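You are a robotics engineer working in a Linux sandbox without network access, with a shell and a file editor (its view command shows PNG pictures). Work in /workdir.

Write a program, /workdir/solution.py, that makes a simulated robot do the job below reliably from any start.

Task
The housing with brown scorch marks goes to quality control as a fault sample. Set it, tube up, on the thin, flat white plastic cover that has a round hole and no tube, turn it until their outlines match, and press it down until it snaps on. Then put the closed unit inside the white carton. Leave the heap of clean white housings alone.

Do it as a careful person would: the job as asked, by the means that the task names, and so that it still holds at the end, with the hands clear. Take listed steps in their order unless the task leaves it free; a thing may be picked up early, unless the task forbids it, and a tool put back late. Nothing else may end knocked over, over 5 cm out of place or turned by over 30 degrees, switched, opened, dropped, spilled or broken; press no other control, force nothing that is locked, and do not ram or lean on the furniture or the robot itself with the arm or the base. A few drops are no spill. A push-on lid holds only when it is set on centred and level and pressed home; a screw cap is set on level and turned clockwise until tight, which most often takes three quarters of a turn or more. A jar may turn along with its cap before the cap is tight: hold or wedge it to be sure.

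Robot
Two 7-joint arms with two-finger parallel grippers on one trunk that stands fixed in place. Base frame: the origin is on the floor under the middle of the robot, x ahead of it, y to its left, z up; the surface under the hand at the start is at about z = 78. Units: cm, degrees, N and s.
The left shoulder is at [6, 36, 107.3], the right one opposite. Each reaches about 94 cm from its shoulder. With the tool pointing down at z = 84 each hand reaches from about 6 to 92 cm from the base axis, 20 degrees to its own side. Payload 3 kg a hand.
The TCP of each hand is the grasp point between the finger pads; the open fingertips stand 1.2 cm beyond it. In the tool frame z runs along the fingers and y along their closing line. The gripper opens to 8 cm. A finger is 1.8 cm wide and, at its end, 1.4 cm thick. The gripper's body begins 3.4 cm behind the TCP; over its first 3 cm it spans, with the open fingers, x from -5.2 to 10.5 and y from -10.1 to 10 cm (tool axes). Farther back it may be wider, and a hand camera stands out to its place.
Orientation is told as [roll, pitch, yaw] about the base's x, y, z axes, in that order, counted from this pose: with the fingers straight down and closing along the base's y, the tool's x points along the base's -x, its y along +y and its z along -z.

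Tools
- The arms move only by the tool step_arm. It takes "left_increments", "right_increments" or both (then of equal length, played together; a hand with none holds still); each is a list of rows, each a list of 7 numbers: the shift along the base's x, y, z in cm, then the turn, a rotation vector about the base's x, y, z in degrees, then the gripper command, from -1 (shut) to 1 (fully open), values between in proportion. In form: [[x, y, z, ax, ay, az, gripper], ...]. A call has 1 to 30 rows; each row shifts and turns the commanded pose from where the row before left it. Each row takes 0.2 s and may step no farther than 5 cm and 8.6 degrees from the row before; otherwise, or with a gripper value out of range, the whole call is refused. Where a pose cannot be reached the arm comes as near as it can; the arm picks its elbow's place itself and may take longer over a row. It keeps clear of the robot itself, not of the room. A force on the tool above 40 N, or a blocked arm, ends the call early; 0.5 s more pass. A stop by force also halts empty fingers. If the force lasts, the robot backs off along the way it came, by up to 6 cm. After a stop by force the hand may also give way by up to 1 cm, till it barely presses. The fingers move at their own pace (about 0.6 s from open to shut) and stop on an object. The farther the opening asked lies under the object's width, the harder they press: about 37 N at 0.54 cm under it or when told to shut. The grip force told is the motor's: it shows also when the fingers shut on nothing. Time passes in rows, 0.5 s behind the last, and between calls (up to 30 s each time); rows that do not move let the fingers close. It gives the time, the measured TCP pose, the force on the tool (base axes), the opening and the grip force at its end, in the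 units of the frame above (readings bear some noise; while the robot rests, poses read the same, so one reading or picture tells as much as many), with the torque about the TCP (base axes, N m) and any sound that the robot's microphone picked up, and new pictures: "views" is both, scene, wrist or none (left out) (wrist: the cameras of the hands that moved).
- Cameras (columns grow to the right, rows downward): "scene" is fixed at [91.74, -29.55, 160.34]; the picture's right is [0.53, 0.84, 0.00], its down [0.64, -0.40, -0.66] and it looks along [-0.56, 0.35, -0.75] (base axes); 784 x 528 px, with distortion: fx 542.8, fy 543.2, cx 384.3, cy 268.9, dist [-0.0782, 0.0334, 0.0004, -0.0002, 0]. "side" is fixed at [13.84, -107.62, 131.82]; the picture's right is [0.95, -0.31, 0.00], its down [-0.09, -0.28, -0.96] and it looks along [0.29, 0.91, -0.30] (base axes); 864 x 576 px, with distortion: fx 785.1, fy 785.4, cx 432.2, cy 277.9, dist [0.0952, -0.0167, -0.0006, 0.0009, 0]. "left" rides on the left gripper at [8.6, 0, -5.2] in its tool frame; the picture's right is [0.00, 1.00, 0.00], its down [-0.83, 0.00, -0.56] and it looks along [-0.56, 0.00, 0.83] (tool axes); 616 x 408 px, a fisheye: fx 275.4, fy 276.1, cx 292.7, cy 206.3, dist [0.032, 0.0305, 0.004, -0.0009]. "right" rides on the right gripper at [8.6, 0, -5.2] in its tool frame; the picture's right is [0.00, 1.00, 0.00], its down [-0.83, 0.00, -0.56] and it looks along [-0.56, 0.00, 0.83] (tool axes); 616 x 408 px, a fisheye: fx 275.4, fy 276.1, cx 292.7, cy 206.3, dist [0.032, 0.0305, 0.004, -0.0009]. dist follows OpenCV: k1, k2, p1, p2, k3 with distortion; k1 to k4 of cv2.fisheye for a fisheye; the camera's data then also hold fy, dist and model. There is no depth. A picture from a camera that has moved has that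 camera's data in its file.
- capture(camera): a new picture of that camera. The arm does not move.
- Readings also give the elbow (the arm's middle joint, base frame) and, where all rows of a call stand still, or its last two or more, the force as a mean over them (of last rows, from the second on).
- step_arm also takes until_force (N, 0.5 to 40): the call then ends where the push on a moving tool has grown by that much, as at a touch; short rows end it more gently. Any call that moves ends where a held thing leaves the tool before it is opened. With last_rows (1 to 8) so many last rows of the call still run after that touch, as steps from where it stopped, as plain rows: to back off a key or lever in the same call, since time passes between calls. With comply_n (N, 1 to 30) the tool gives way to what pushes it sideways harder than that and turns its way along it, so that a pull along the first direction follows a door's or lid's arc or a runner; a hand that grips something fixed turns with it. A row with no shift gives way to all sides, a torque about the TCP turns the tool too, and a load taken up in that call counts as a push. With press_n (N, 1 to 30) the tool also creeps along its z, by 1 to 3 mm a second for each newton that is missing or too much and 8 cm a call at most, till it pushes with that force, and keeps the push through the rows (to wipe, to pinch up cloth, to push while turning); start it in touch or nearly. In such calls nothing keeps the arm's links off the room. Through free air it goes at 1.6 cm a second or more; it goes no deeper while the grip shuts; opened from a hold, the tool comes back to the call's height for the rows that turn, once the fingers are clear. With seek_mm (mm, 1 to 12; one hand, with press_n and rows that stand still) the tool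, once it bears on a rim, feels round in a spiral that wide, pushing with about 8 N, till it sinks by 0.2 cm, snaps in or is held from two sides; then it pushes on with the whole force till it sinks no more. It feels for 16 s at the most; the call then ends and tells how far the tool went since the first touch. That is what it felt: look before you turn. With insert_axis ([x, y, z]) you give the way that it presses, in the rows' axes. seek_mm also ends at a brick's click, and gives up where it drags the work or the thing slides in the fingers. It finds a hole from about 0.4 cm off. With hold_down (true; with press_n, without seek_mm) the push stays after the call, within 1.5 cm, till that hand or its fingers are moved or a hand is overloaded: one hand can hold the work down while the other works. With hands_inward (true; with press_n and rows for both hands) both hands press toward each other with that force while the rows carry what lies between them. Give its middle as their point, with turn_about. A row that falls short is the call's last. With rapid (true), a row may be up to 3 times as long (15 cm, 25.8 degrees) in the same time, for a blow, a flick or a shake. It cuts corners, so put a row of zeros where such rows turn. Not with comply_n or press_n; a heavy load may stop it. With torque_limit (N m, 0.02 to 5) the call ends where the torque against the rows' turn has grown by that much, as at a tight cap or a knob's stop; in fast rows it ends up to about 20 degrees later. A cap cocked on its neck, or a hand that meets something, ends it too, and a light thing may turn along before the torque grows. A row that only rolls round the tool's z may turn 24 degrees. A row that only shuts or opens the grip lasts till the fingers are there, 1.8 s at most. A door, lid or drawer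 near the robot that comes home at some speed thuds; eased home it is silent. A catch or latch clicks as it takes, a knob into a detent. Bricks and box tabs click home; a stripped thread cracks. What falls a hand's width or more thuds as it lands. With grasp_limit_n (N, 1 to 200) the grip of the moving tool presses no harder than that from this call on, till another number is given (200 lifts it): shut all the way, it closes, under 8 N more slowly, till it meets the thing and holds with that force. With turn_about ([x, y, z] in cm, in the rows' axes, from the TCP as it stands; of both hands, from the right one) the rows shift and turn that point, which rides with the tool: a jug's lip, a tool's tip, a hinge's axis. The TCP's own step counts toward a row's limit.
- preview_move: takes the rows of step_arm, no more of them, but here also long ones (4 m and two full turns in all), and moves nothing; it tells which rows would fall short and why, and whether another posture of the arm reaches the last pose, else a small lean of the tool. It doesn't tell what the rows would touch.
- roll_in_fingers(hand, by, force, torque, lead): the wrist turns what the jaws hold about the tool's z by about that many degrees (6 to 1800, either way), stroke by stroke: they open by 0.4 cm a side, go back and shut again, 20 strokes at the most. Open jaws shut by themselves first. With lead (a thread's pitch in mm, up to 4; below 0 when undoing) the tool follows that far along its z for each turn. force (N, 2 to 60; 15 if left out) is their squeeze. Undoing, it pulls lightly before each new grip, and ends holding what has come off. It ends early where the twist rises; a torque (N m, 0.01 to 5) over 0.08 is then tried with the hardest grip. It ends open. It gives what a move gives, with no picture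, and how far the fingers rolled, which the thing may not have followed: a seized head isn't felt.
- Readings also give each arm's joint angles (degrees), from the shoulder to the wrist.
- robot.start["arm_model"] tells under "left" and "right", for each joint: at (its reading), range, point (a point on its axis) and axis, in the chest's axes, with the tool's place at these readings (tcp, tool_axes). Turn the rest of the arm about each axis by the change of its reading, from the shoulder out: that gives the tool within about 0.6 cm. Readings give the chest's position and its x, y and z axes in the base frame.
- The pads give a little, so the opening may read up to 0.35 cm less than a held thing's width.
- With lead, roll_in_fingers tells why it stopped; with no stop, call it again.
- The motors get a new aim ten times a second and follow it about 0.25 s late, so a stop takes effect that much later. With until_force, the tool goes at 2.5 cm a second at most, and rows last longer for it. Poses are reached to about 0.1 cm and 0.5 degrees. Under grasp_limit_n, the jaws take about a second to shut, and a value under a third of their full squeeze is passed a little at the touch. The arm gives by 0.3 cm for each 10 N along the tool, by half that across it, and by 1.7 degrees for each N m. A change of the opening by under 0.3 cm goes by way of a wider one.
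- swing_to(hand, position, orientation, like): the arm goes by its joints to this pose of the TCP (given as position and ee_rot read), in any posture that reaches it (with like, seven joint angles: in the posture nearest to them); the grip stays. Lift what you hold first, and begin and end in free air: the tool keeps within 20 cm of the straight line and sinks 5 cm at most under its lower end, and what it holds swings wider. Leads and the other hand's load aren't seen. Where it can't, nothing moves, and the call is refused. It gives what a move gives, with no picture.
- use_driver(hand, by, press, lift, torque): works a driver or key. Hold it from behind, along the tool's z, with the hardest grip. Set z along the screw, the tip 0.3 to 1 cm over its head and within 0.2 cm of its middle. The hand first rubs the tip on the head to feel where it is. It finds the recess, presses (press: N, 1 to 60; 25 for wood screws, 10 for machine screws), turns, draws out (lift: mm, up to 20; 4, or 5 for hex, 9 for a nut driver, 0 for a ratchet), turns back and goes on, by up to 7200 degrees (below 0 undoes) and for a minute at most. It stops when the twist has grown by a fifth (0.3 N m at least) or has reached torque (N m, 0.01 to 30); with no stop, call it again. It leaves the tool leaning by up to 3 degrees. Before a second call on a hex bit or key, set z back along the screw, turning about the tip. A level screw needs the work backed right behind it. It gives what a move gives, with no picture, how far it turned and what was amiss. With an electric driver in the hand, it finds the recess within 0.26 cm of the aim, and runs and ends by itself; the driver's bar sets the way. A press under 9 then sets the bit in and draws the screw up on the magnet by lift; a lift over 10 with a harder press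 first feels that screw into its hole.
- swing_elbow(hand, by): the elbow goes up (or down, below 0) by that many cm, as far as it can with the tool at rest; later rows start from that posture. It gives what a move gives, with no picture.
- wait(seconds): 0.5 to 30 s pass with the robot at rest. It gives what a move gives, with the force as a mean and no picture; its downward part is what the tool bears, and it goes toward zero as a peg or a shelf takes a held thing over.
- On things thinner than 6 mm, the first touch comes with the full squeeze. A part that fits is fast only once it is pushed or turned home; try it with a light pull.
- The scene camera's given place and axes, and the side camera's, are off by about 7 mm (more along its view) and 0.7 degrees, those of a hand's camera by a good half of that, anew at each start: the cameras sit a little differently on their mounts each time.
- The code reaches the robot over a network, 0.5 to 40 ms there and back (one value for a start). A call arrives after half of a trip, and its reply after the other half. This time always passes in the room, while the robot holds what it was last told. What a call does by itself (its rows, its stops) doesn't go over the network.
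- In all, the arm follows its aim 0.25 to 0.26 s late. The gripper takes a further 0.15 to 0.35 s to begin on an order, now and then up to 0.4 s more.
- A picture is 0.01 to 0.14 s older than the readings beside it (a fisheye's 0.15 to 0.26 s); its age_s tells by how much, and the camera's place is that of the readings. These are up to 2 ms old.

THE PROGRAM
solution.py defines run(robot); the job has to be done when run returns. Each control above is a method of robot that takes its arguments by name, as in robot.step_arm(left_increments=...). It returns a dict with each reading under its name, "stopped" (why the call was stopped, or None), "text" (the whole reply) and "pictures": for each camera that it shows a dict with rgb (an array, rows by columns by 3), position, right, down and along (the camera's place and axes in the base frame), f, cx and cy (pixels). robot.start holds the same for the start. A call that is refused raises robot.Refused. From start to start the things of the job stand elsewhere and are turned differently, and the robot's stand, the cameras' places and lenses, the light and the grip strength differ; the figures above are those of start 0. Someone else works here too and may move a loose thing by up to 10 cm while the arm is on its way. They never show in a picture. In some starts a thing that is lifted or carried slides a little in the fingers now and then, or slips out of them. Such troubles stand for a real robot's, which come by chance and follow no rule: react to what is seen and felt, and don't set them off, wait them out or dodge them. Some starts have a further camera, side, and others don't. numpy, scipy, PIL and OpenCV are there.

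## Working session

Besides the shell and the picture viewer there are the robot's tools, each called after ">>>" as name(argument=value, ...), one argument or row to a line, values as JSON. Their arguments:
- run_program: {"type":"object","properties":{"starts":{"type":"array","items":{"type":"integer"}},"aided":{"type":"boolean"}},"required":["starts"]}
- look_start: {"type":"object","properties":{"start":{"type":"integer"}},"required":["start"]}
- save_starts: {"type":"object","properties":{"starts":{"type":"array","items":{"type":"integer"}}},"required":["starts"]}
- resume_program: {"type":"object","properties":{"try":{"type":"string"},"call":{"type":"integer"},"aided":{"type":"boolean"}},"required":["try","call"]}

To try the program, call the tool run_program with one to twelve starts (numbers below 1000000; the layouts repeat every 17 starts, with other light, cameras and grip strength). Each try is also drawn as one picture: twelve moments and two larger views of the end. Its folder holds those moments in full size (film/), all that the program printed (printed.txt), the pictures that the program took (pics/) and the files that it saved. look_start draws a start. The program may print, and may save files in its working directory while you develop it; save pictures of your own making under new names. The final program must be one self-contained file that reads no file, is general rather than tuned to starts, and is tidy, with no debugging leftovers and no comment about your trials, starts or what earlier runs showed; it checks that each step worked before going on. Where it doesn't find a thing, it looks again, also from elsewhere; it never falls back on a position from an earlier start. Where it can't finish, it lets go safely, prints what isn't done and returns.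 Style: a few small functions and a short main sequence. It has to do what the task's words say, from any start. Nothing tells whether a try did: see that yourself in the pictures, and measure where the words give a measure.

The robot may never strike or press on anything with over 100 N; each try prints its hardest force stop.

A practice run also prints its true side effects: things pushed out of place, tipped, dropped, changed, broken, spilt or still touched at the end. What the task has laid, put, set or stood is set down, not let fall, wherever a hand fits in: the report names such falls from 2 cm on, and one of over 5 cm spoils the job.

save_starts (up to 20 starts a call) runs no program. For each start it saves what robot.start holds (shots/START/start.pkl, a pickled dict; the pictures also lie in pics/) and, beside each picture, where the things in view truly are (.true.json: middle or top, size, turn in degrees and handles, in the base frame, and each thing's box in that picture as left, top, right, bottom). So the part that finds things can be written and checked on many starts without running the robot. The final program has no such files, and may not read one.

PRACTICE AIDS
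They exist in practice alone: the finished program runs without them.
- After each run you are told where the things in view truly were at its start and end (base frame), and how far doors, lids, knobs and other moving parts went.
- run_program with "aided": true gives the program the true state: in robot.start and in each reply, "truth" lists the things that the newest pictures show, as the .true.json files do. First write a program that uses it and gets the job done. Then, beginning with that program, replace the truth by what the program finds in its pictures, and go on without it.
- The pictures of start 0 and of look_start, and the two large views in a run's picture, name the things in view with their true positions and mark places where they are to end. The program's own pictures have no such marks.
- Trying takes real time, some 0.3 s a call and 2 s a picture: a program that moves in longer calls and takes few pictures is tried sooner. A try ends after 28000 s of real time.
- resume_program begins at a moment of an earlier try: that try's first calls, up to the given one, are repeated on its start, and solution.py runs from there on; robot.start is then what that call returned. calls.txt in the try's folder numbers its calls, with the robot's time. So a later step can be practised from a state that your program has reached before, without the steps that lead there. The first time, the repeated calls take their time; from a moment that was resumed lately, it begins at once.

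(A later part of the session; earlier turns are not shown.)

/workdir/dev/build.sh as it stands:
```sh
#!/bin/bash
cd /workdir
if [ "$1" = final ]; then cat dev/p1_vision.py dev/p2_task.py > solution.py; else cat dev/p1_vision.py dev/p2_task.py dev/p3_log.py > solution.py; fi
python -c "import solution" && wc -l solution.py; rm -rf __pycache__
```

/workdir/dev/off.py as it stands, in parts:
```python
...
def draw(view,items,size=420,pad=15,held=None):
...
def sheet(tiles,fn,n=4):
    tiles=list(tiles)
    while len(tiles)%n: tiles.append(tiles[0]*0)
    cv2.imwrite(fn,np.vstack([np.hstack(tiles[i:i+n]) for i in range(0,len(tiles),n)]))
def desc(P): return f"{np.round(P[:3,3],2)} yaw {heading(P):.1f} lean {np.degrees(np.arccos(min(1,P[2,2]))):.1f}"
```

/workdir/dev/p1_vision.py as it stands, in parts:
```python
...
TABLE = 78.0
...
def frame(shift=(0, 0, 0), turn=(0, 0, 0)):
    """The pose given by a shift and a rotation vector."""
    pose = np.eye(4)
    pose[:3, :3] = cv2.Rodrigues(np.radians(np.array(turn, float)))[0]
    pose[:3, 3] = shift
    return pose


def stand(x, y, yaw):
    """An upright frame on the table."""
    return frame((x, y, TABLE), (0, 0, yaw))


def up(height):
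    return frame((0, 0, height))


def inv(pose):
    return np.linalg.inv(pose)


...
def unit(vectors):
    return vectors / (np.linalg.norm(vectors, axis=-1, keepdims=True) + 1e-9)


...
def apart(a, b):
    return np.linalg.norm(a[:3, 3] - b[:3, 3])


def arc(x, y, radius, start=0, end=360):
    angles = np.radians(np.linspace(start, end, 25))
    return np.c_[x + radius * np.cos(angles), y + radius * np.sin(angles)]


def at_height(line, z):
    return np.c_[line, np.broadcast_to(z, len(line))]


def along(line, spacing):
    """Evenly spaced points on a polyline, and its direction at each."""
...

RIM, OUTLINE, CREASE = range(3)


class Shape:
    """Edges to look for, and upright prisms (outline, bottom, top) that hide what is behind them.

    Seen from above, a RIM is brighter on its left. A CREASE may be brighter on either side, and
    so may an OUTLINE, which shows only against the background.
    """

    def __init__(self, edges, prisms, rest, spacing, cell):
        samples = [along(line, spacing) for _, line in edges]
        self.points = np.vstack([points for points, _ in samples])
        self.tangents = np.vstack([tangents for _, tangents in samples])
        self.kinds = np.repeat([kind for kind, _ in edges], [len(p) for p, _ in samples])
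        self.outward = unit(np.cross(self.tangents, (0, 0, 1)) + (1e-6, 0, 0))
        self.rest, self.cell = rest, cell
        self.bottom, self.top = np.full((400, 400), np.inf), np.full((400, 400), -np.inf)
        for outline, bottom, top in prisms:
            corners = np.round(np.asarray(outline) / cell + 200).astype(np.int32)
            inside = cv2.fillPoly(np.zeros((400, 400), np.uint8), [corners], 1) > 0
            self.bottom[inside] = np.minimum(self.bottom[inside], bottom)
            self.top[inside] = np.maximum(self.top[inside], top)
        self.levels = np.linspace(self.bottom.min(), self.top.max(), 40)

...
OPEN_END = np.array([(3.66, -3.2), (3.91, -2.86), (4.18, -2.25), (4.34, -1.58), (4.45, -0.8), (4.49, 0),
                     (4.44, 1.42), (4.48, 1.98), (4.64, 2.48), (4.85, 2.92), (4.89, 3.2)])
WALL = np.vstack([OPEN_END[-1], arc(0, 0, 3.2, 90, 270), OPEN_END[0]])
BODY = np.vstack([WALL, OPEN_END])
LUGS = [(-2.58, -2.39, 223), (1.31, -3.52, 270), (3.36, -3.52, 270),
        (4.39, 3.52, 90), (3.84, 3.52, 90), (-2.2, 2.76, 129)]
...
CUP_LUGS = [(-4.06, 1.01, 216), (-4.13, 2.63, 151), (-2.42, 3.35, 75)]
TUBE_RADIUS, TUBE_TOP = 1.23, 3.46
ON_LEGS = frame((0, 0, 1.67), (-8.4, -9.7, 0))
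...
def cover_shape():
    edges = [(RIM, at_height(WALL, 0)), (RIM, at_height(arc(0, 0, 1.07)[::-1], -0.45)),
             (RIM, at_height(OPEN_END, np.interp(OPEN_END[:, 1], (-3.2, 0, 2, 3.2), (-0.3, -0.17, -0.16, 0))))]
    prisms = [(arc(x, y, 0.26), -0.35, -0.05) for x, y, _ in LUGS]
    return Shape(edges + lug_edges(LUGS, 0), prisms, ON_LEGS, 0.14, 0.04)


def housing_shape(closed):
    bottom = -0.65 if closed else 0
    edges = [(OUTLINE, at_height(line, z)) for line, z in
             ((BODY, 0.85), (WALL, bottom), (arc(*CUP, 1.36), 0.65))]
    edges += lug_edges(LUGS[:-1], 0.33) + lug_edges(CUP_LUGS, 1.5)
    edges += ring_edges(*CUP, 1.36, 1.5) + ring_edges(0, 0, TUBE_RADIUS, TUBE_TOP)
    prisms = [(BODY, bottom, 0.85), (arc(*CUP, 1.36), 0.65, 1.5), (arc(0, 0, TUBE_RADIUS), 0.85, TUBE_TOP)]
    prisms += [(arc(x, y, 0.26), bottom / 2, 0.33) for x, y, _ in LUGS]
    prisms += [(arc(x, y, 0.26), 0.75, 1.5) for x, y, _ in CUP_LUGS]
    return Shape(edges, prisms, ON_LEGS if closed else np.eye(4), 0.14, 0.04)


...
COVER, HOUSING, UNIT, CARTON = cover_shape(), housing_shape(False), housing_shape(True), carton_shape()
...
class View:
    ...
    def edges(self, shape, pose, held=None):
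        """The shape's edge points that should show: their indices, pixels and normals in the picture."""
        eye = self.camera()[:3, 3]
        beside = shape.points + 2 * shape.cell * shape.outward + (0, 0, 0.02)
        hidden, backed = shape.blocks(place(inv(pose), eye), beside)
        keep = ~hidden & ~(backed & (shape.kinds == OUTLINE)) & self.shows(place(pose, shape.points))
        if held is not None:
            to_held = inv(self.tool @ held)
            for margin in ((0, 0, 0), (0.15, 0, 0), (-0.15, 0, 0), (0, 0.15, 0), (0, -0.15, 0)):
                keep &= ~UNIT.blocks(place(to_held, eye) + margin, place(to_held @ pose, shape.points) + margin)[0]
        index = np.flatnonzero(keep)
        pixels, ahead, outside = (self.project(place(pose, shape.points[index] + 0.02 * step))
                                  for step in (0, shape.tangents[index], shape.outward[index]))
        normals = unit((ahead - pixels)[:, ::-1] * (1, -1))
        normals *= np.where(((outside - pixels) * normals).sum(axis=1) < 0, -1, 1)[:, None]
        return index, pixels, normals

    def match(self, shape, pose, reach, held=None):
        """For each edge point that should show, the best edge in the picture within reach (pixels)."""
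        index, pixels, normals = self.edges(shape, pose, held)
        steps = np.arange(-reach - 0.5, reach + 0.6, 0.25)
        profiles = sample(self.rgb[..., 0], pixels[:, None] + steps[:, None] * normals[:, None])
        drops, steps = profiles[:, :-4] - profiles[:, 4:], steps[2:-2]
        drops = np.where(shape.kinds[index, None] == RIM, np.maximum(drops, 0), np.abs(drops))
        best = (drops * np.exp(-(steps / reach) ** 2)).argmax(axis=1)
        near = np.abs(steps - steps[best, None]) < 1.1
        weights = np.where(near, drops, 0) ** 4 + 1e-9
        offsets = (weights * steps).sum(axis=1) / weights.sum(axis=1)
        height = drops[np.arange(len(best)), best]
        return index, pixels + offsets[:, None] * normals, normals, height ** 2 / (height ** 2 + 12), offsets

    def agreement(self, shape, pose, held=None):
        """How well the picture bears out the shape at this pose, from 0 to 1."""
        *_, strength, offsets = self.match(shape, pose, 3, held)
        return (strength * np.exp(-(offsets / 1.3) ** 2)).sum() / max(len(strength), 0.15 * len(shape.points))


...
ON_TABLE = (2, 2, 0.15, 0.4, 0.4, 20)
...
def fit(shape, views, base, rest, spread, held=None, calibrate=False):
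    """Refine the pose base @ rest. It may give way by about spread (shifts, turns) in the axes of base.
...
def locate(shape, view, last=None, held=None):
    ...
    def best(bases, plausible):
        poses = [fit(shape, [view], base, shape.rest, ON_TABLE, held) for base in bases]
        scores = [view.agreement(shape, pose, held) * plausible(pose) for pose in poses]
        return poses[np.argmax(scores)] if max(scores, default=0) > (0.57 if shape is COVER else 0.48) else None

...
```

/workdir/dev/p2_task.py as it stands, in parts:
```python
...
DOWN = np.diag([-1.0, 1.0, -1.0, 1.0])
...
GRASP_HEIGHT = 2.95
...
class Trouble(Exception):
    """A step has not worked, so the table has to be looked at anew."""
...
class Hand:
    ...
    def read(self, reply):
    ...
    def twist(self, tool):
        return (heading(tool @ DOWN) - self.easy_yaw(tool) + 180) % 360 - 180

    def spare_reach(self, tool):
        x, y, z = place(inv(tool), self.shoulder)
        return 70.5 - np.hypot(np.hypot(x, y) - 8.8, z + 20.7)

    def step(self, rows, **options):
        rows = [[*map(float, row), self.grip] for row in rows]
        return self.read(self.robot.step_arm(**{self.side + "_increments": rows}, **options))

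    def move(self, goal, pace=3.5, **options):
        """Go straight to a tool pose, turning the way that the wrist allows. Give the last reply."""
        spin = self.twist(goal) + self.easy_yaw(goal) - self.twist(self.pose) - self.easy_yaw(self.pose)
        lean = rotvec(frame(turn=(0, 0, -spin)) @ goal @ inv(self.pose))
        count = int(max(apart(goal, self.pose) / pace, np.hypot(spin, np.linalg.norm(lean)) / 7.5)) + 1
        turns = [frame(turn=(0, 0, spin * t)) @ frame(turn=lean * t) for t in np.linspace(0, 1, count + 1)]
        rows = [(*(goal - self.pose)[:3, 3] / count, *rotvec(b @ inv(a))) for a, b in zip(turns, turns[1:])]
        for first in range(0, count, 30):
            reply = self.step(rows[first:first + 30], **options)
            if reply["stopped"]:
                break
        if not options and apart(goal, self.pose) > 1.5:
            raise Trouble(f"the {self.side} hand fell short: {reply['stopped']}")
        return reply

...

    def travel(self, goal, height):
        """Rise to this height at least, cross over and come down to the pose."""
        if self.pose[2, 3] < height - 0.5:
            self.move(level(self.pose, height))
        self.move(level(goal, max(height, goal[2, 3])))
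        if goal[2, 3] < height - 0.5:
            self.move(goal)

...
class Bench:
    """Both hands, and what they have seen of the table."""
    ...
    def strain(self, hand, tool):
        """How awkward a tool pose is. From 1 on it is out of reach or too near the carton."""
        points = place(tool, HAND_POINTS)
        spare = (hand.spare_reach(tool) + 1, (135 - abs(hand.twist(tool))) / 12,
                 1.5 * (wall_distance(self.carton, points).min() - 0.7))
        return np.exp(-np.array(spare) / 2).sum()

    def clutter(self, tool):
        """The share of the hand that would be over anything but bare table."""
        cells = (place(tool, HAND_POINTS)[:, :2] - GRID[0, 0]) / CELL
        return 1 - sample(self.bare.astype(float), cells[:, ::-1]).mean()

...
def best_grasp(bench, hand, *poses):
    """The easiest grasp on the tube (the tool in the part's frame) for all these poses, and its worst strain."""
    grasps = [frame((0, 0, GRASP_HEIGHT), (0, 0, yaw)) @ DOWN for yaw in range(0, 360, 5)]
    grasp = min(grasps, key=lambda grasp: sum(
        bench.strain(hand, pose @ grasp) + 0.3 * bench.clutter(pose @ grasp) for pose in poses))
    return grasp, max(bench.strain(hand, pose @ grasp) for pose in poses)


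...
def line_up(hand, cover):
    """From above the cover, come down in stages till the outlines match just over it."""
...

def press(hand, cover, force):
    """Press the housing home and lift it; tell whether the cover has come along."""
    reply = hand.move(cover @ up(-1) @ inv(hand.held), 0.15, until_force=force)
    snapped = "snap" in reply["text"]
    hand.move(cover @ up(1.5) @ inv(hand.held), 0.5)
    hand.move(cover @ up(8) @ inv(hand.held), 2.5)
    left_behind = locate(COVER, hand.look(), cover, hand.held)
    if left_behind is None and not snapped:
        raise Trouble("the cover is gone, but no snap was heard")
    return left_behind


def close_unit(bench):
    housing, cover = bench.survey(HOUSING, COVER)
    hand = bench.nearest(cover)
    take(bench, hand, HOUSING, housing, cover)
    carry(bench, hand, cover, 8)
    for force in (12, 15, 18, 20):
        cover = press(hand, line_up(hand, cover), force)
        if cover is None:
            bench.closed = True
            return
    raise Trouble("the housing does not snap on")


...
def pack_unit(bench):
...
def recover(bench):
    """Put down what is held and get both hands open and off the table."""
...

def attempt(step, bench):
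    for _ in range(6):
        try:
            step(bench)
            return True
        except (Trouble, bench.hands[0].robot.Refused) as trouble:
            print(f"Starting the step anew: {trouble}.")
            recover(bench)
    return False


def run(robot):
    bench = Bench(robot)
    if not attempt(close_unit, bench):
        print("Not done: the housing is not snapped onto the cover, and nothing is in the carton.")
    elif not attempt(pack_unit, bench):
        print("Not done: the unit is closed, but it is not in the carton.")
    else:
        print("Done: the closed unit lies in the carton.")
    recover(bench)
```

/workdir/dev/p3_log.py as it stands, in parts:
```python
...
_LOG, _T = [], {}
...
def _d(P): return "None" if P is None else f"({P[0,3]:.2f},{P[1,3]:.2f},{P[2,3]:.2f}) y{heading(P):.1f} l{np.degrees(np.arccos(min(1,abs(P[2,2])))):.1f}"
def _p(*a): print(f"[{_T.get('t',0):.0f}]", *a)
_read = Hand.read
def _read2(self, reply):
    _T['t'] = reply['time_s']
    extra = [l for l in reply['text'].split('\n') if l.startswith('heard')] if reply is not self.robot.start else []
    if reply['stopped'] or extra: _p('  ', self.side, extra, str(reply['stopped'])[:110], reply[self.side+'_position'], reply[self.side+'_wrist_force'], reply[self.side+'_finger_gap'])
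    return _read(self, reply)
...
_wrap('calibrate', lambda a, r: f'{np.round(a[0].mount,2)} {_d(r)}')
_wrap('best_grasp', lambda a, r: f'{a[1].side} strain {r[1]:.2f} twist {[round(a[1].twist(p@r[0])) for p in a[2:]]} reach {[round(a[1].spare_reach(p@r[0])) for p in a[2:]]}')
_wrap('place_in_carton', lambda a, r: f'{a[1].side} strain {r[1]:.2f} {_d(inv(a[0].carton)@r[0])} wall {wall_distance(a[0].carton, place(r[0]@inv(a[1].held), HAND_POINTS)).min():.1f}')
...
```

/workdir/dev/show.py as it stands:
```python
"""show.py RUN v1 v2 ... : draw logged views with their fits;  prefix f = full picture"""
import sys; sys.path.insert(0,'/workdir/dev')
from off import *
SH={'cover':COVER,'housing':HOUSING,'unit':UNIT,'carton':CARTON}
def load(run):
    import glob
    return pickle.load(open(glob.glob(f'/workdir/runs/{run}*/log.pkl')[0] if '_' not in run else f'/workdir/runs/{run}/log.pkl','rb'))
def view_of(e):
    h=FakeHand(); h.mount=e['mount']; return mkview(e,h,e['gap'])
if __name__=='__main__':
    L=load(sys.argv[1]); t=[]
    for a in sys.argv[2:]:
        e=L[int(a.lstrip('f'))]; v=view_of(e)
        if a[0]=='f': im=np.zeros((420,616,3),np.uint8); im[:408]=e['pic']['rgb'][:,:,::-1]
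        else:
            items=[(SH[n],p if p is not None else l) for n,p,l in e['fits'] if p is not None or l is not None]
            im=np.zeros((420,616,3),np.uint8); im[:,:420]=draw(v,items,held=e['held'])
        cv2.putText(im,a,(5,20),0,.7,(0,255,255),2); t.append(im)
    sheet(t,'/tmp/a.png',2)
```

View /tmp/a.png

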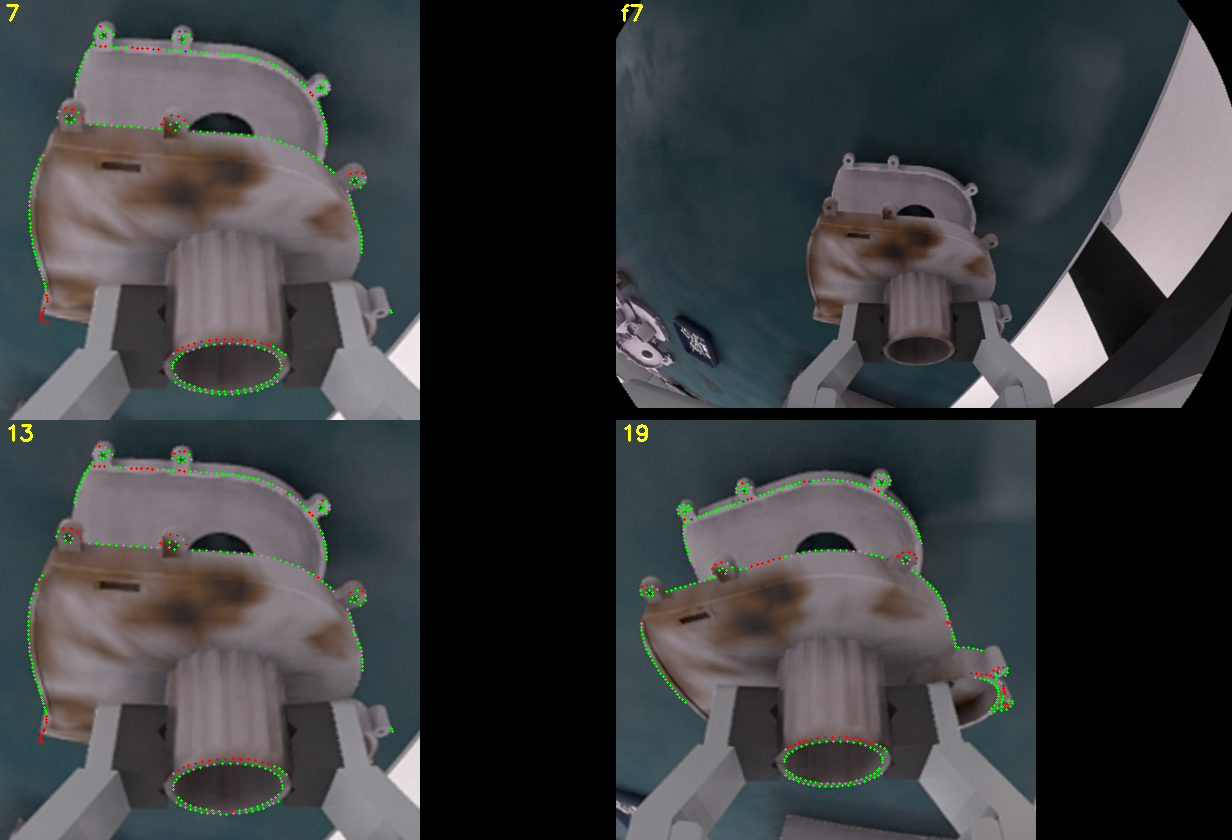

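```bash
cd /workdir && python - <<'E'
s=open('dev/p1_vision.py').read()
s=s.replace('''RIM, OUTLINE, CREASE = range(3)
''','''CREASE, RIM, OUTLINE = 0, 1, 2
''')
s=s.replace('''    Seen from above, a RIM is brighter on its left. A CREASE may be brighter on either side, and
    so may an OUTLINE, which shows only against the background.
''','''    Seen from above, a RIM is brighter on its left; a CREASE may be brighter on either side.
    An OUTLINE shows only against the background, and may be a RIM as well.
''')
s=s.replace('''        self.kinds = np.repeat([kind for kind, _ in edges], [len(p) for p, _ in samples])
''','''        kinds = np.repeat([kind for kind, _ in edges], [len(p) for p, _ in samples])
        self.rims, self.outlines = kinds & RIM > 0, kinds & OUTLINE > 0
''')
s=s.replace("(shape.kinds == OUTLINE)","shape.outlines").replace("shape.kinds[index, None] == RIM","shape.rims[index, None]")
s=s.replace('''    edges = [(RIM, at_height(WALL, 0)), (RIM, at_height(arc(0, 0, 1.07)[::-1], -0.45)),
             (RIM, at_height(OPEN_END, np.interp(OPEN_END[:, 1], (-3.2, 0, 2, 3.2), (-0.3, -0.17, -0.16, 0))))]
    prisms = [(arc(x, y, 0.26), -0.35, -0.05) for x, y, _ in LUGS]
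''','''    edges = [(RIM | OUTLINE, at_height(WALL, z)) for z in (0, COVER_BOTTOM)]
    edges += [(RIM, at_height(arc(0, 0, 1.07)[::-1], -0.45)),
              (RIM, at_height(OPEN_END, np.interp(OPEN_END[:, 1], (-3.2, 0, 2, 3.2), (-0.3, -0.17, -0.16, 0))))]
    prisms = [(BODY, COVER_BOTTOM, -0.47), (np.vstack([WALL, 0.95 * WALL[::-1]]), COVER_BOTTOM, 0)]
    prisms += [(arc(x, y, 0.26), -0.35, -0.05) for x, y, _ in LUGS]
''')
s=s.replace("TUBE_RADIUS, TUBE_TOP = 1.23, 3.46","TUBE_RADIUS, TUBE_TOP, COVER_BOTTOM = 1.23, 3.46, -0.65")
s=s.replace("bottom = -0.65 if closed else 0","bottom = COVER_BOTTOM if closed else 0")
open('dev/p1_vision.py','w').write(s)
E
cat > /tmp/v.py <<'E'
import sys; sys.path.insert(0,'dev')
from show import *
import p1_vision as V
L=load('008'); S=pickle.load(open('runs/004_start0/shots.pkl','rb'))
t=[]
for zb in (-0.45,-0.55,-0.65,-0.75):
    V.COVER_BOTTOM=zb; C=V.cover_shape(); print(zb)
    for n in (6,7,12,13,18,19):
        e=L[n]; v=view_of(e); p=fit(C,[v],stand(52.33,-20.02,11.6),ON_LEGS,ON_TABLE,e['held'])
        print('  ',n,desc(p),round(v.agreement(C,p,e['held']),2))
        if zb==-0.55 and n in (6,7,18,19):
            import off; off.COVER=C; t.append(draw(v,[(C,p)],500,held=e['held']))
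sheet(t,'/tmp/a.png',2)
E
python /tmp/v.py
```

```text
-0.45
   6 [ 52.34 -20.01  79.75] yaw 11.5 lean 12.8 0.93
   7 [ 52.36 -20.03  79.67] yaw 11.7 lean 12.8 0.85
   12 [ 52.33 -20.    79.75] yaw 11.6 lean 12.8 0.92
   13 [ 52.35 -20.02  79.68] yaw 11.8 lean 12.8 0.84
   18 [ 52.34 -20.02  79.76] yaw 11.6 lean 12.8 0.9
   19 [ 52.37 -20.06  79.69] yaw 12.2 lean 12.9 0.87
-0.55
   6 [ 52.34 -20.    79.75] yaw 11.6 lean 12.8 0.94
   7 [ 52.34 -20.01  79.72] yaw 11.7 lean 12.8 0.93
   12 [ 52.33 -19.98  79.75] yaw 11.6 lean 12.8 0.93
   13 [ 52.34 -20.    79.74] yaw 11.7 lean 12.9 0.91
   18 [ 52.34 -20.01  79.76] yaw 11.6 lean 12.8 0.91
   19 [ 52.35 -20.03  79.74] yaw 11.7 lean 12.9 0.92
-0.65
   6 [ 52.34 -19.98  79.75] yaw 11.6 lean 12.8 0.92
   7 [ 52.33 -19.98  79.74] yaw 11.8 lean 12.8 0.91
   12 [ 52.33 -19.97  79.74] yaw 11.7 lean 12.9 0.91
   13 [ 52.33 -19.98  79.75] yaw 11.7 lean 12.8 0.89
   18 [ 52.34 -19.99  79.75] yaw 11.7 lean 12.9 0.9
   19 [ 52.35 -20.    79.75] yaw 11.6 lean 12.8 0.9
-0.75
   6 [ 52.34 -19.98  79.75] yaw 11.6 lean 12.8 0.89
   7 [ 52.31 -19.95  79.75] yaw 12.3 lean 12.8 0.81
   12 [ 52.33 -19.97  79.74] yaw 11.7 lean 12.8 0.87
   13 [ 52.29 -19.92  79.7 ] yaw 12.3 lean 12.8 0.75
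   18 [ 52.34 -19.99  79.74] yaw 11.7 lean 12.9 0.87
   19 [ 52.34 -19.95  79.76] yaw 11.7 lean 12.9 0.81
```

View /tmp/a.png

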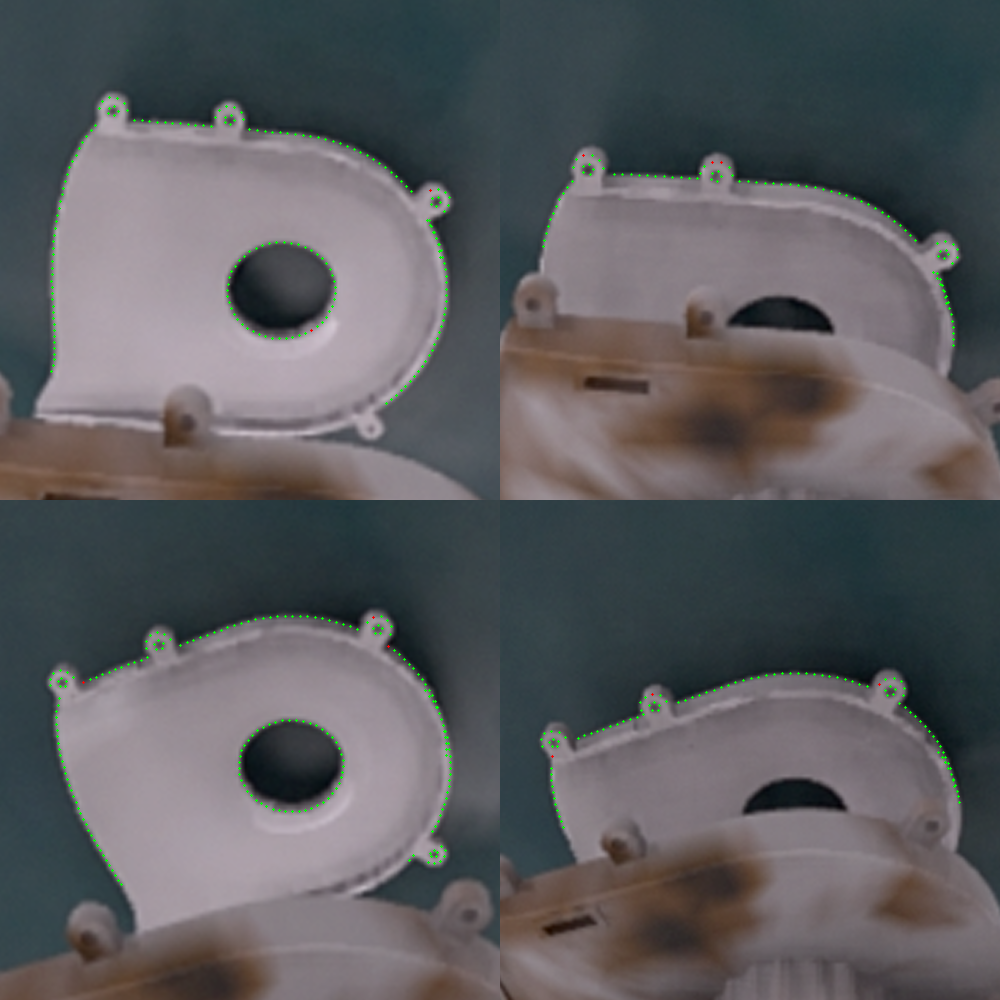

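```bash
cd /workdir && sed -i 's/COVER_BOTTOM = 1.23, 3.46, -0.65/COVER_BOTTOM = 1.23, 3.46, -0.58/' dev/p1_vision.py && python - <<'E'
s=open('/workdir/dev/p3_log.py').read()
s=s.replace('''def _p(*a): print(f"[{_T.get('t',0):.0f}]", *a)''','''_print = print
def _p(*a):
    with open('log.txt', 'a') as f: _print(f"[{_T.get('t',0):.0f}]", *a, file=f)
def print(*a): _p('##', *a); _print(*a)''')
s=s.replace("str(reply['stopped'])[:110]","str(reply['stopped']).replace('the force on the tool changed by as much as was asked','TOUCH').split('; the commanded')[0][:160]")
open('/workdir/dev/p3_log.py','w').write(s)
E
dev/build.sh
```

```text
849 solution.py
```

>>> run_program(
  starts=[1,2,3,4],
)

```text
start 1: the program ran to its end; ended at 190 s after 109 calls; force stops 0; side effects: none; picture: runs/009_start1/film.png
truly, at the start (base frame, cm): plastic cover middle [67.6, -22.6, 78.9], turned 130.0 degrees; white carton middle [52.3, 45.9, 82.6], turned -67.0 degrees; carton top flap middle [63.2, 50.7, 89.7], turned to -6.0 degrees (shut 90.0, open -6.0); scorched housing middle [68.0, -0.3, 79.7], turned -90.0 degrees; carton side flap middle [37.1, 54.3, 82.1], turned to 14.0 degrees (shut 90.0, open 14.0)
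truly, at the end (base frame, cm): plastic cover middle [51.0, 46.9, 79.1], turned -97.0 degrees; white carton middle [52.3, 45.9, 82.6], turned -67.0 degrees; carton top flap middle [63.2, 50.7, 89.7], turned to -6.0 degrees (shut 90.0, open -6.0); scorched housing middle [51.6, 47.9, 81.6], turned -96.0 degrees; carton end flap middle [46.1, 58.9, 79.1], turned to 10.9 degrees (shut 90.0, open 12.0); carton side flap middle [37.1, 54.3, 82.1], turned to 14.0 degrees (shut 90.0, open 14.0); bench scale tare button middle [75.4, 50.5, 79.9], slid to -0.0 (shut 0.0, open 0.2); bench scale middle [84.0, 56.0, 78.9], turned -90.0 degrees; sponge middle [80.0, 72.5, 79.6]
truly, parts that move: carton top flap turns from 90 (shut) to -6 (open) degrees: -6 at the start, -6 to -6 on the way, -6 at the end; carton side flap turns from 90 (shut) to 14 (open) degrees: 14 at the start, 14 to 14 on the way, 14 at the end; carton end flap turns from 90 (shut) to 12 (open) degrees: 11 at the start, 10.9 to 11 on the way, 10.9 at the end; bench scale tare button slides from 0 (shut) to 2 (open) mm: -0 at the start, -0 to -0 on the way, -0 at the end
Done: the closed unit lies in the carton.

start 2: the program ran to its end; ended at 183 s after 105 calls; force stops 0; side effects: none; picture: runs/009_start2/film.png
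truly, at the start (base frame, cm): plastic cover middle [70.2, -38.9, 78.9], turned -100.0 degrees; white carton middle [53.0, 33.0, 82.6], turned 9.0 degrees; carton top flap middle [51.0, 44.7, 89.7], turned to -6.0 degrees (shut 90.0, open -6.0); carton side flap middle [41.2, 20.3, 82.1], turned to 14.0 degrees (shut 90.0, open 14.0); pin dish middle [75.0, 15.0, 78.7], turned -90.0 degrees; carton end flap middle [38.9, 30.1, 79.1], turned to 11.0 degrees (shut 90.0, open 12.0); scorched housing middle [68.0, -0.3, 79.7], turned -90.0 degrees; plastic housing middle [86.8, 19.9, 79.7], turned -81.0 degrees; plastic housing middle [89.9, 28.2, 80.2], turned -56.0 degrees
truly, at the end (base frame, cm): plastic cover middle [50.9, 29.7, 79.1], turned -86.0 degrees; white carton middle [53.0, 33.0, 82.6], turned 9.0 degrees; carton top flap middle [51.0, 44.7, 89.7], turned to -6.0 degrees (shut 90.0, open -6.0); scorched housing middle [51.2, 30.8, 81.6], turned -86.0 degrees; carton side flap middle [41.2, 20.3, 82.1], turned to 14.0 degrees (shut 90.0, open 14.0); carton end flap middle [38.9, 30.1, 79.1], turned to 10.9 degrees (shut 90.0, open 12.0); pin dish middle [75.0, 15.0, 78.7], turned -90.0 degrees; bench scale tare button middle [75.4, 50.5, 79.9], slid to -0.0 (shut 0.0, open 0.2); plastic housing middle [89.9, 28.2, 80.2], turned -56.0 degrees; plastic housing middle [86.8, 19.9, 79.7], turned -81.0 degrees; plastic housing middle [92.3, 34.5, 79.7], turned -150.0 degrees
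truly, parts that move: carton top flap turns from 90 (shut) to -6 (open) degrees: -6 at the start, -6 to -6 on the way, -6 at the end; carton side flap turns from 90 (shut) to 14 (open) degrees: 14 at the start, 14 to 14 on the way, 14 at the end; carton end flap turns from 90 (shut) to 12 (open) degrees: 11 at the start, 10.9 to 11 on the way, 10.9 at the end; press ram slides from -1 (shut) to 47 (open) mm: -0 at the start, -0 to -0 on the way, -0 at the end; bench scale tare button slides from 0 (shut) to 2 (open) mm: -0 at the start, -0 to -0 on the way, -0 at the end
Done: the closed unit lies in the carton.

start 3: the program ran to its end; ended at 122 s after 74 calls; force stops 0; side effects: none; picture: runs/009_start3/film.png
truly, at the start (base frame, cm): plastic cover middle [78.6, -14.5, 78.9], turned 19.0 degrees; white carton middle [59.8, 22.2, 82.6], turned -90.0 degrees; carton top flap middle [71.7, 22.4, 89.7], turned to -6.0 degrees (shut 90.0, open -6.0); carton side flap middle [49.0, 35.9, 82.1], turned to 14.0 degrees (shut 90.0, open 14.0); carton end flap middle [59.0, 36.6, 79.1], turned to 11.0 degrees (shut 90.0, open 12.0); bench scale tare button middle [70.4, 40.5, 79.9], slid to -0.0 (shut 0.0, open 0.2); steel pin middle [68.4, 7.6, 78.6], turned 57.0 degrees; steel pin middle [69.6, 7.6, 78.6], turned 13.0 degrees; steel pin middle [69.7, 6.9, 78.9], turned 166.0 degrees; steel pin middle [71.2, 7.2, 78.8], turned -13.0 degrees; steel pin middle [71.3, 7.3, 78.6], turned -118.0 degrees; steel pin middle [68.7, 6.1, 78.6], turned -159.0 degrees; plastic housing middle [84.9, 18.2, 80.2], turned -56.0 degrees; steel pin middle [70.4, 6.5, 78.6], turned -163.0 degrees; steel pin middle [68.3, 5.6, 78.6], turned -131.0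 degrees; steel pin middle [69.9, 5.4, 78.8], turned 151.0 degrees
truly, at the end (base frame, cm): plastic cover middle [58.4, 25.4, 79.1], turned 55.0 degrees; white carton middle [59.8, 22.2, 82.6], turned -90.0 degrees; carton top flap middle [71.7, 22.4, 89.7], turned to -6.0 degrees (shut 90.0, open -6.0); scorched housing middle [57.5, 24.8, 81.6], turned 55.0 degrees; carton side flap middle [49.0, 35.9, 82.1], turned to 14.0 degrees (shut 90.0, open 14.0); carton end flap middle [59.0, 36.6, 79.1], turned to 10.9 degrees (shut 90.0, open 12.0); bench scale tare button middle [70.4, 40.5, 79.9], slid to -0.0 (shut 0.0, open 0.2); steel pin middle [68.4, 7.6, 78.6], turned 57.0 degrees; steel pin middle [69.6, 7.6, 78.6], turned 13.0 degrees; steel pin middle [69.7, 6.9, 78.9], turned 166.0 degrees; steel pin middle [68.7, 6.1, 78.6], turned -159.0 degrees; steel pin middle [68.3, 5.6, 78.6], turned -131.0 degrees; steel pin middle [71.2, 7.2, 78.8], turned -13.0 degrees; steel pin middle [71.3, 7.3, 78.6], turned -118.0 degrees; steel pin middle [70.4, 6.5, 78.6], turned -163.0 degrees; steel pin middle [70.0, 5.6, 78.6], turned -146.0 degrees
truly, parts that move: carton top flap turns from 90 (shut) to -6 (open) degrees: -6 at the start, -6 to -6 on the way, -6 at the end; carton side flap turns from 90 (shut) to 14 (open) degrees: 14 at the start, 14 to 14 on the way, 14 at the end; carton end flap turns from 90 (shut) to 12 (open) degrees: 11 at the start, 10.9 to 11 on the way, 10.9 at the end; bench scale tare button slides from 0 (shut) to 2 (open) mm: -0 at the start, -0 to -0 on the way, -0 at the end; press ram slides from -1 (shut) to 47 (open) mm: -0 at the start, -0 to -0 on the way, -0 at the end
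Done: the closed unit lies in the carton.

start 4: the program ran to its end; ended at 418 s after 201 calls; force stops 0; side effects: none; picture: runs/009_start4/film.png
truly, at the start (base frame, cm): plastic cover middle [78.8, -26.5, 78.9], turned -122.0 degrees; white carton middle [51.9, 18.1, 82.6], turned 167.0 degrees; carton top flap middle [49.4, 6.5, 89.7], turned to -6.0 degrees (shut 90.0, open -6.0); carton side flap middle [67.6, 25.6, 82.1], turned to 14.0 degrees (shut 90.0, open 14.0); carton end flap middle [66.1, 15.6, 79.1], turned to 11.0 degrees (shut 90.0, open 12.0); pin dish middle [75.0, 10.0, 78.7], turned -90.0 degrees; scorched housing middle [68.0, -5.3, 79.7], turned -90.0 degrees; plastic housing middle [86.8, 14.9, 79.7], turned -81.0 degrees; plastic housing middle [89.9, 23.2, 80.2], turned -56.0 degrees; plastic housing middle [92.5, 14.2, 81.8], turned 3.0 degrees; plastic housing middle [90.5, 6.5, 79.7], turned 30.0 degrees; bench scale tare button middle [75.4, 45.5, 79.9], slid to -0.0 (shut 0.0, open 0.2)
truly, at the end (base frame, cm): plastic cover middle [55.8, -13.2, 78.9], turned -119.0 degrees; white carton middle [51.9, 18.1, 82.6], turned 167.0 degrees; scorched housing middle [56.6, -12.5, 81.4], turned -119.0 degrees; carton top flap middle [49.4, 6.5, 89.7], turned to -6.0 degrees (shut 90.0, open -6.0); carton end flap middle [66.1, 15.6, 79.1], turned to 11.0 degrees (shut 90.0, open 12.0); pin dish middle [75.0, 10.0, 78.7], turned -90.0 degrees; steel pin middle [91.4, -5.5, 78.2], turned -130.0 degrees; steel pin middle [91.1, -2.8, 78.2], turned -155.0 degrees; carton side flap middle [67.6, 25.6, 82.1], turned to 14.0 degrees (shut 90.0, open 14.0); plastic housing middle [90.5, 6.5, 79.7],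 turned 30.0 degrees; steel pin middle [92.2, 0.3, 78.2], turned -110.0 degrees; steel pin middle [95.5, -6.6, 78.2], turned -160.0 degrees
truly, parts that move: carton top flap turns from 90 (shut) to -6 (open) degrees: -6 at the start, -6 to -6 on the way, -6 at the end; carton side flap turns from 90 (shut) to 14 (open) degrees: 14 at the start, 14 to 14 on the way, 14 at the end; carton end flap turns from 90 (shut) to 12 (open) degrees: 11 at the start, 11 to 11 on the way, 11 at the end; bench scale tare button slides from 0 (shut) to 2 (open) mm: -0 at the start, -0 to -0 on the way, -0 at the end; press ram slides from -1 (shut) to 47 (open) mm: -0 at the start, -0 to -0 on the way, -0 at the end
Starting the step anew: the right hand fell short: None.
Starting the step anew: the right hand fell short: None.
Starting the step anew: a thing is no longer where it was seen.
Starting the step anew: a thing is no longer where it was seen.
Starting the step anew: a thing is no longer where it was seen.
Starting the step anew: a thing is no longer where it was seen.
Not done: the housing is not snapped onto the cover, and nothing is in the carton.
```

```bash
cd /workdir; head -42 runs/009_start4/log.txt | cut -c1-220; echo; cat runs/009_start1/log.txt | tail -26 | cut -c1-200
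```

```text
[8] v0 r carton (52.28,17.57,77.99) y166.9 l0.1 0.74
[8] v0 r housing (68.40,-5.65,77.99) y-89.7 l0.0 0.62
[8] v0 r cover (79.88,-26.42,79.66) y-122.7 l12.9 0.80
[8] best_grasp right strain 0.05 twist [54] reach [10]
[18] v1 r housing (68.49,-5.42,78.19) y-90.0 l0.0 0.77
[22] v2 r housing (68.65,-4.81,78.15) y-89.9 l0.1 0.78
[26] v3 r housing (68.20,-4.39,78.22) y-89.9 l0.0 0.76
[26] calibrate [ 0.47 -0.4  -0.01  0.04  0.19  0.01] (67.98,-5.01,78.02) y-89.8 l0.0
[26] best_grasp right strain 0.85 twist [19, 5] reach [10, -1]
[31] v4 r housing (67.98,-5.00,78.02) y-89.9 l0.0 0.79
[37] v5 r housing (67.97,-5.01,78.04) y-89.8 l0.2 0.82
[45] pick gap 2.52
[49] ## Starting the step anew: the right hand fell short: None.
[58]    right [] stopped in row 12 (right hand): TOUCH [56.03, -12.97, 81.18] [-0.2, -0.1, -0.2] 2.5
[61] set_down (56.00,-13.00,78.00) y-120.0 l0.0
[71] v7 r carton (51.85,18.25,78.00) y167.0 l0.3 0.73
[71] v7 r housing (56.03,-12.95,77.98) y-123.1 l0.1 0.63
[71] v7 r cover (79.44,-25.74,79.66) y-122.6 l12.9 0.80
[71] best_grasp right strain 0.01 twist [27] reach [24]
[71] best_grasp right strain 0.72 twist [7, 24] reach [24, 0]
[83] v8 r housing (56.06,-12.91,78.02) y-123.3 l0.0 0.82
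[90] v9 r housing (56.06,-12.92,78.03) y-123.1 l0.2 0.81
[98] pick gap 2.44
[103] v10 hold [ 0.04 -0.03  0.01] [-0.1  0.6  1.5] 0.79
[103] v10 r cover (79.47,-25.71,79.74) y-122.9 l12.8 0.83
[111] v11 hold [-0.    0.01  0.  ] [-0.1  0.   0.2] 0.80
[111] v11 r cover (79.46,-25.72,79.72) y-122.8 l12.8 0.91
[118] line_up [-0.04  0.01  0.71] [ 0.4  0.1 -0.2]
[121]    right ['heard: snap'] stopped in row 12 (right hand): TOUCH [80.17, -25.42, 82.61] [0.4, -0.1, 2.1] 2.44
[123] ## Starting the step anew: the right hand fell short: None.
[130]    right [] stopped in row 3 (right hand): TOUCH [56.06, -12.37, 82.92] [0.9, 0.5, 0.7] 2.44
[134] set_down (56.00,-12.50,78.00) y-120.0 l0.0
[144] v13 r carton (51.86,18.26,78.00) y166.9 l0.3 0.73
[144] v13 r housing (56.68,-12.05,78.00) y-119.8 l0.0 0.48
[144] v13 r cover None 
[161] v14 l cover None 
[171] v15 r cover None 
[181] v16 l cover None 
[192] v17 r cover (91.44,6.73,79.68) y39.4 l12.8 0.58
[192] best_grasp left strain 0.03 twist [24] reach [9]
[205] v18 l housing None 
[205] ## Starting the step anew: a thing is no longer where it was seen.

[64] v7 r cover (68.08,-23.45,79.73) y129.5 l12.8 0.85
[70] line_up [0.   0.01 0.67] [-0.2  0.1  0. ]
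[73]    right ['heard: snap'] stopped in row 11 (right hand): TOUCH [68.26, -24.16, 83.03] [0.0, 0.0, 0.7] 2.45
[76] v8 r cover None 
[91] v9 l carton (52.25,45.73,77.90) y-66.7 l0.2 0.70
[91] place_in_carton right strain 31.31 (0.00,-2.00,1.87) y150.0 l12.8 wall 0.1
[103]    right [] stopped in row 12 (right hand): TOUCH [55.95, -14.16, 83.03] [0.6, 0.2, 0.0] 2.45
[106] set_down (55.50,-13.50,79.67) y150.0 l12.8
[115] v11 r carton (52.62,45.35,77.98) y-67.3 l0.2 0.72
[115] v11 r unit (55.54,-13.69,79.65) y150.8 l12.8 0.56
[115] best_grasp left strain 0.09 twist [-19] reach [4]
[128] v12 l unit (55.81,-13.72,79.49) y151.1 l12.8 0.80
[133] v13 l unit (55.87,-13.44,79.52) y151.3 l12.8 0.76
[138] v14 l unit (55.69,-13.23,79.52) y151.4 l12.7 0.76
[138] calibrate [-0.32  0.21 -0.13  0.16  0.08  0.09] (55.59,-13.52,79.65) y151.2 l12.6
[138] best_grasp left strain 0.08 twist [-19] reach [4]
[144] v15 l unit (55.60,-13.49,79.66) y151.2 l12.8 0.76
[151] v16 l unit (55.62,-13.48,79.65) y151.1 l12.7 0.83
[165] pick gap 2.41
[165] place_in_carton left strain 0.31 (-2.50,-0.00,1.87) y-30.0 l12.8 wall 2.6
[172] v17 l carton (52.43,45.76,77.88) y-66.7 l0.4 0.75
[172] place_in_carton left strain 0.31 (-2.50,0.00,1.87) y-30.0 l12.8 wall 2.6
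[180]    left [] stopped in row 13 (left hand): TOUCH [51.87, 48.4, 82.79] [-0.4, 0.6, 1.2] 2.41
[184] set_down (51.43,48.06,79.73) y-96.8 l12.9
[185] ## Done: the closed unit lies in the carton.
[190] cpu 50
```

```bash
cd /workdir && python - <<'E'
s=open('dev/p2_task.py').read()
def rep(a,b,n=1):
    global s
    assert s.count(a)>=1,a
    s=s.replace(a,b)
rep('''        """Go straight to a tool pose, turning the way that the wrist allows. Give the last reply."""
''','''        """Go straight to a tool pose, or as near as the arm reaches, turning the way that the wrist allows."""
        goal = frame(unit(self.shoulder - goal[:3, 3]) * max(0, -self.spare_reach(goal))) @ goal
''')
rep("return 70.5 - np.hypot","return 70.2 - np.hypot")
rep('''< 0.5:
                break

    def travel''','''< 0.5:
                break
        if apart(goal, self.pose) > 0.4:
            raise Trouble(f"the {self.side} hand does not get to its aim")

    def travel''')
rep('''        spare = (hand.spare_reach(tool) + 1, (135 - abs(hand.twist(tool))) / 12,
''','''        spare = (hand.spare_reach(tool), (135 - abs(hand.twist(tool))) / 12, 4 * (points[:, 2].min() - TABLE - 1.5),
''')
rep('''    grasps = [frame((0, 0, GRASP_HEIGHT), (0, 0, yaw)) @ DOWN for yaw in range(0, 360, 5)]
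    grasp = min(grasps, key=lambda grasp: sum(
        bench.strain(hand, pose @ grasp) + 0.3 * bench.clutter(pose @ grasp) for pose in poses))
''','''    grasps = [frame((0, 0, GRASP_HEIGHT), (0, 0, yaw)) @ frame(turn=(0, lean, 0)) @ DOWN
              for yaw in range(0, 360, 5) for lean in (0, -10, 10, -20, 20)]
    grasp = min(grasps, key=lambda grasp: 12 * (1 + grasp[2, 2]) + sum(
        bench.strain(hand, pose @ grasp) + 0.3 * bench.clutter(pose @ grasp) for pose in poses))
''')
rep('''def press(hand, cover, force):
    """Press the housing home and lift it; tell whether the cover has come along."""
    reply = hand.move(cover @ up(-1) @ inv(hand.held), 0.15, until_force=force)
    snapped = "snap" in reply["text"]
''','''def press(bench, hand, cover, force):
    """Press the housing home and lift it; give the cover's pose if it has not come along."""
    bench.closed = "snap" in hand.move(cover @ up(-1) @ inv(hand.held), 0.15, until_force=force)["text"]
''')
rep('''    if left_behind is None and not snapped:
        raise Trouble("the cover is gone, but no snap was heard")
''','''    if left_behind is None and not bench.closed:
        raise Trouble("the cover is gone, but no snap was heard")
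    bench.closed = left_behind is None
''')
rep('''        cover = press(hand, line_up(hand, cover), force)
        if cover is None:
            bench.closed = True
            return
''','''        cover = press(bench, hand, line_up(hand, cover), force)
        if bench.closed:
            return
''')
rep('''def attempt(step, bench):
    for _ in range(6):
        try:
            step(bench)
            return True
        except (Trouble, bench.hands[0].robot.Refused) as trouble:
            print(f"Starting the step anew: {trouble}.")
            recover(bench)
    return False


def run(robot):
    bench = Bench(robot)
    if not attempt(close_unit, bench):
        print("Not done: the housing is not snapped onto the cover, and nothing is in the carton.")
    elif not attempt(pack_unit, bench):
        print("Not done: the unit is closed, but it is not in the carton.")
    else:
        print("Done: the closed unit lies in the carton.")
    recover(bench)
''','''def run(robot):
    bench = Bench(robot)
    for _ in range(8):
        try:
            if not bench.closed:
                close_unit(bench)
            pack_unit(bench)
            print("Done: the closed unit lies in the carton.")
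            return
        except (Trouble, robot.Refused) as trouble:
            print(f"Setback: {trouble}.")
        finally:
            recover(bench)
    print("Not done: the unit is " + ("closed, but" if bench.closed else "not closed and") + " not in the carton.")
''')
open('dev/p2_task.py','w').write(s)
s=open('dev/p1_vision.py').read()
rep("(0.57 if shape is COVER else 0.48)","(0.63 if shape is COVER else 0.48)")
open('dev/p1_vision.py','w').write(s)
s=open('dev/p3_log.py').read()
rep("strain {r[1]:.2f} twist","strain {r[1]:.2f} lean {np.degrees(np.arccos(-r[0][2,2])):.0f} twist")
open('dev/p3_log.py','w').write(s)
E
dev/build.sh
```

```text
846 solution.py
```

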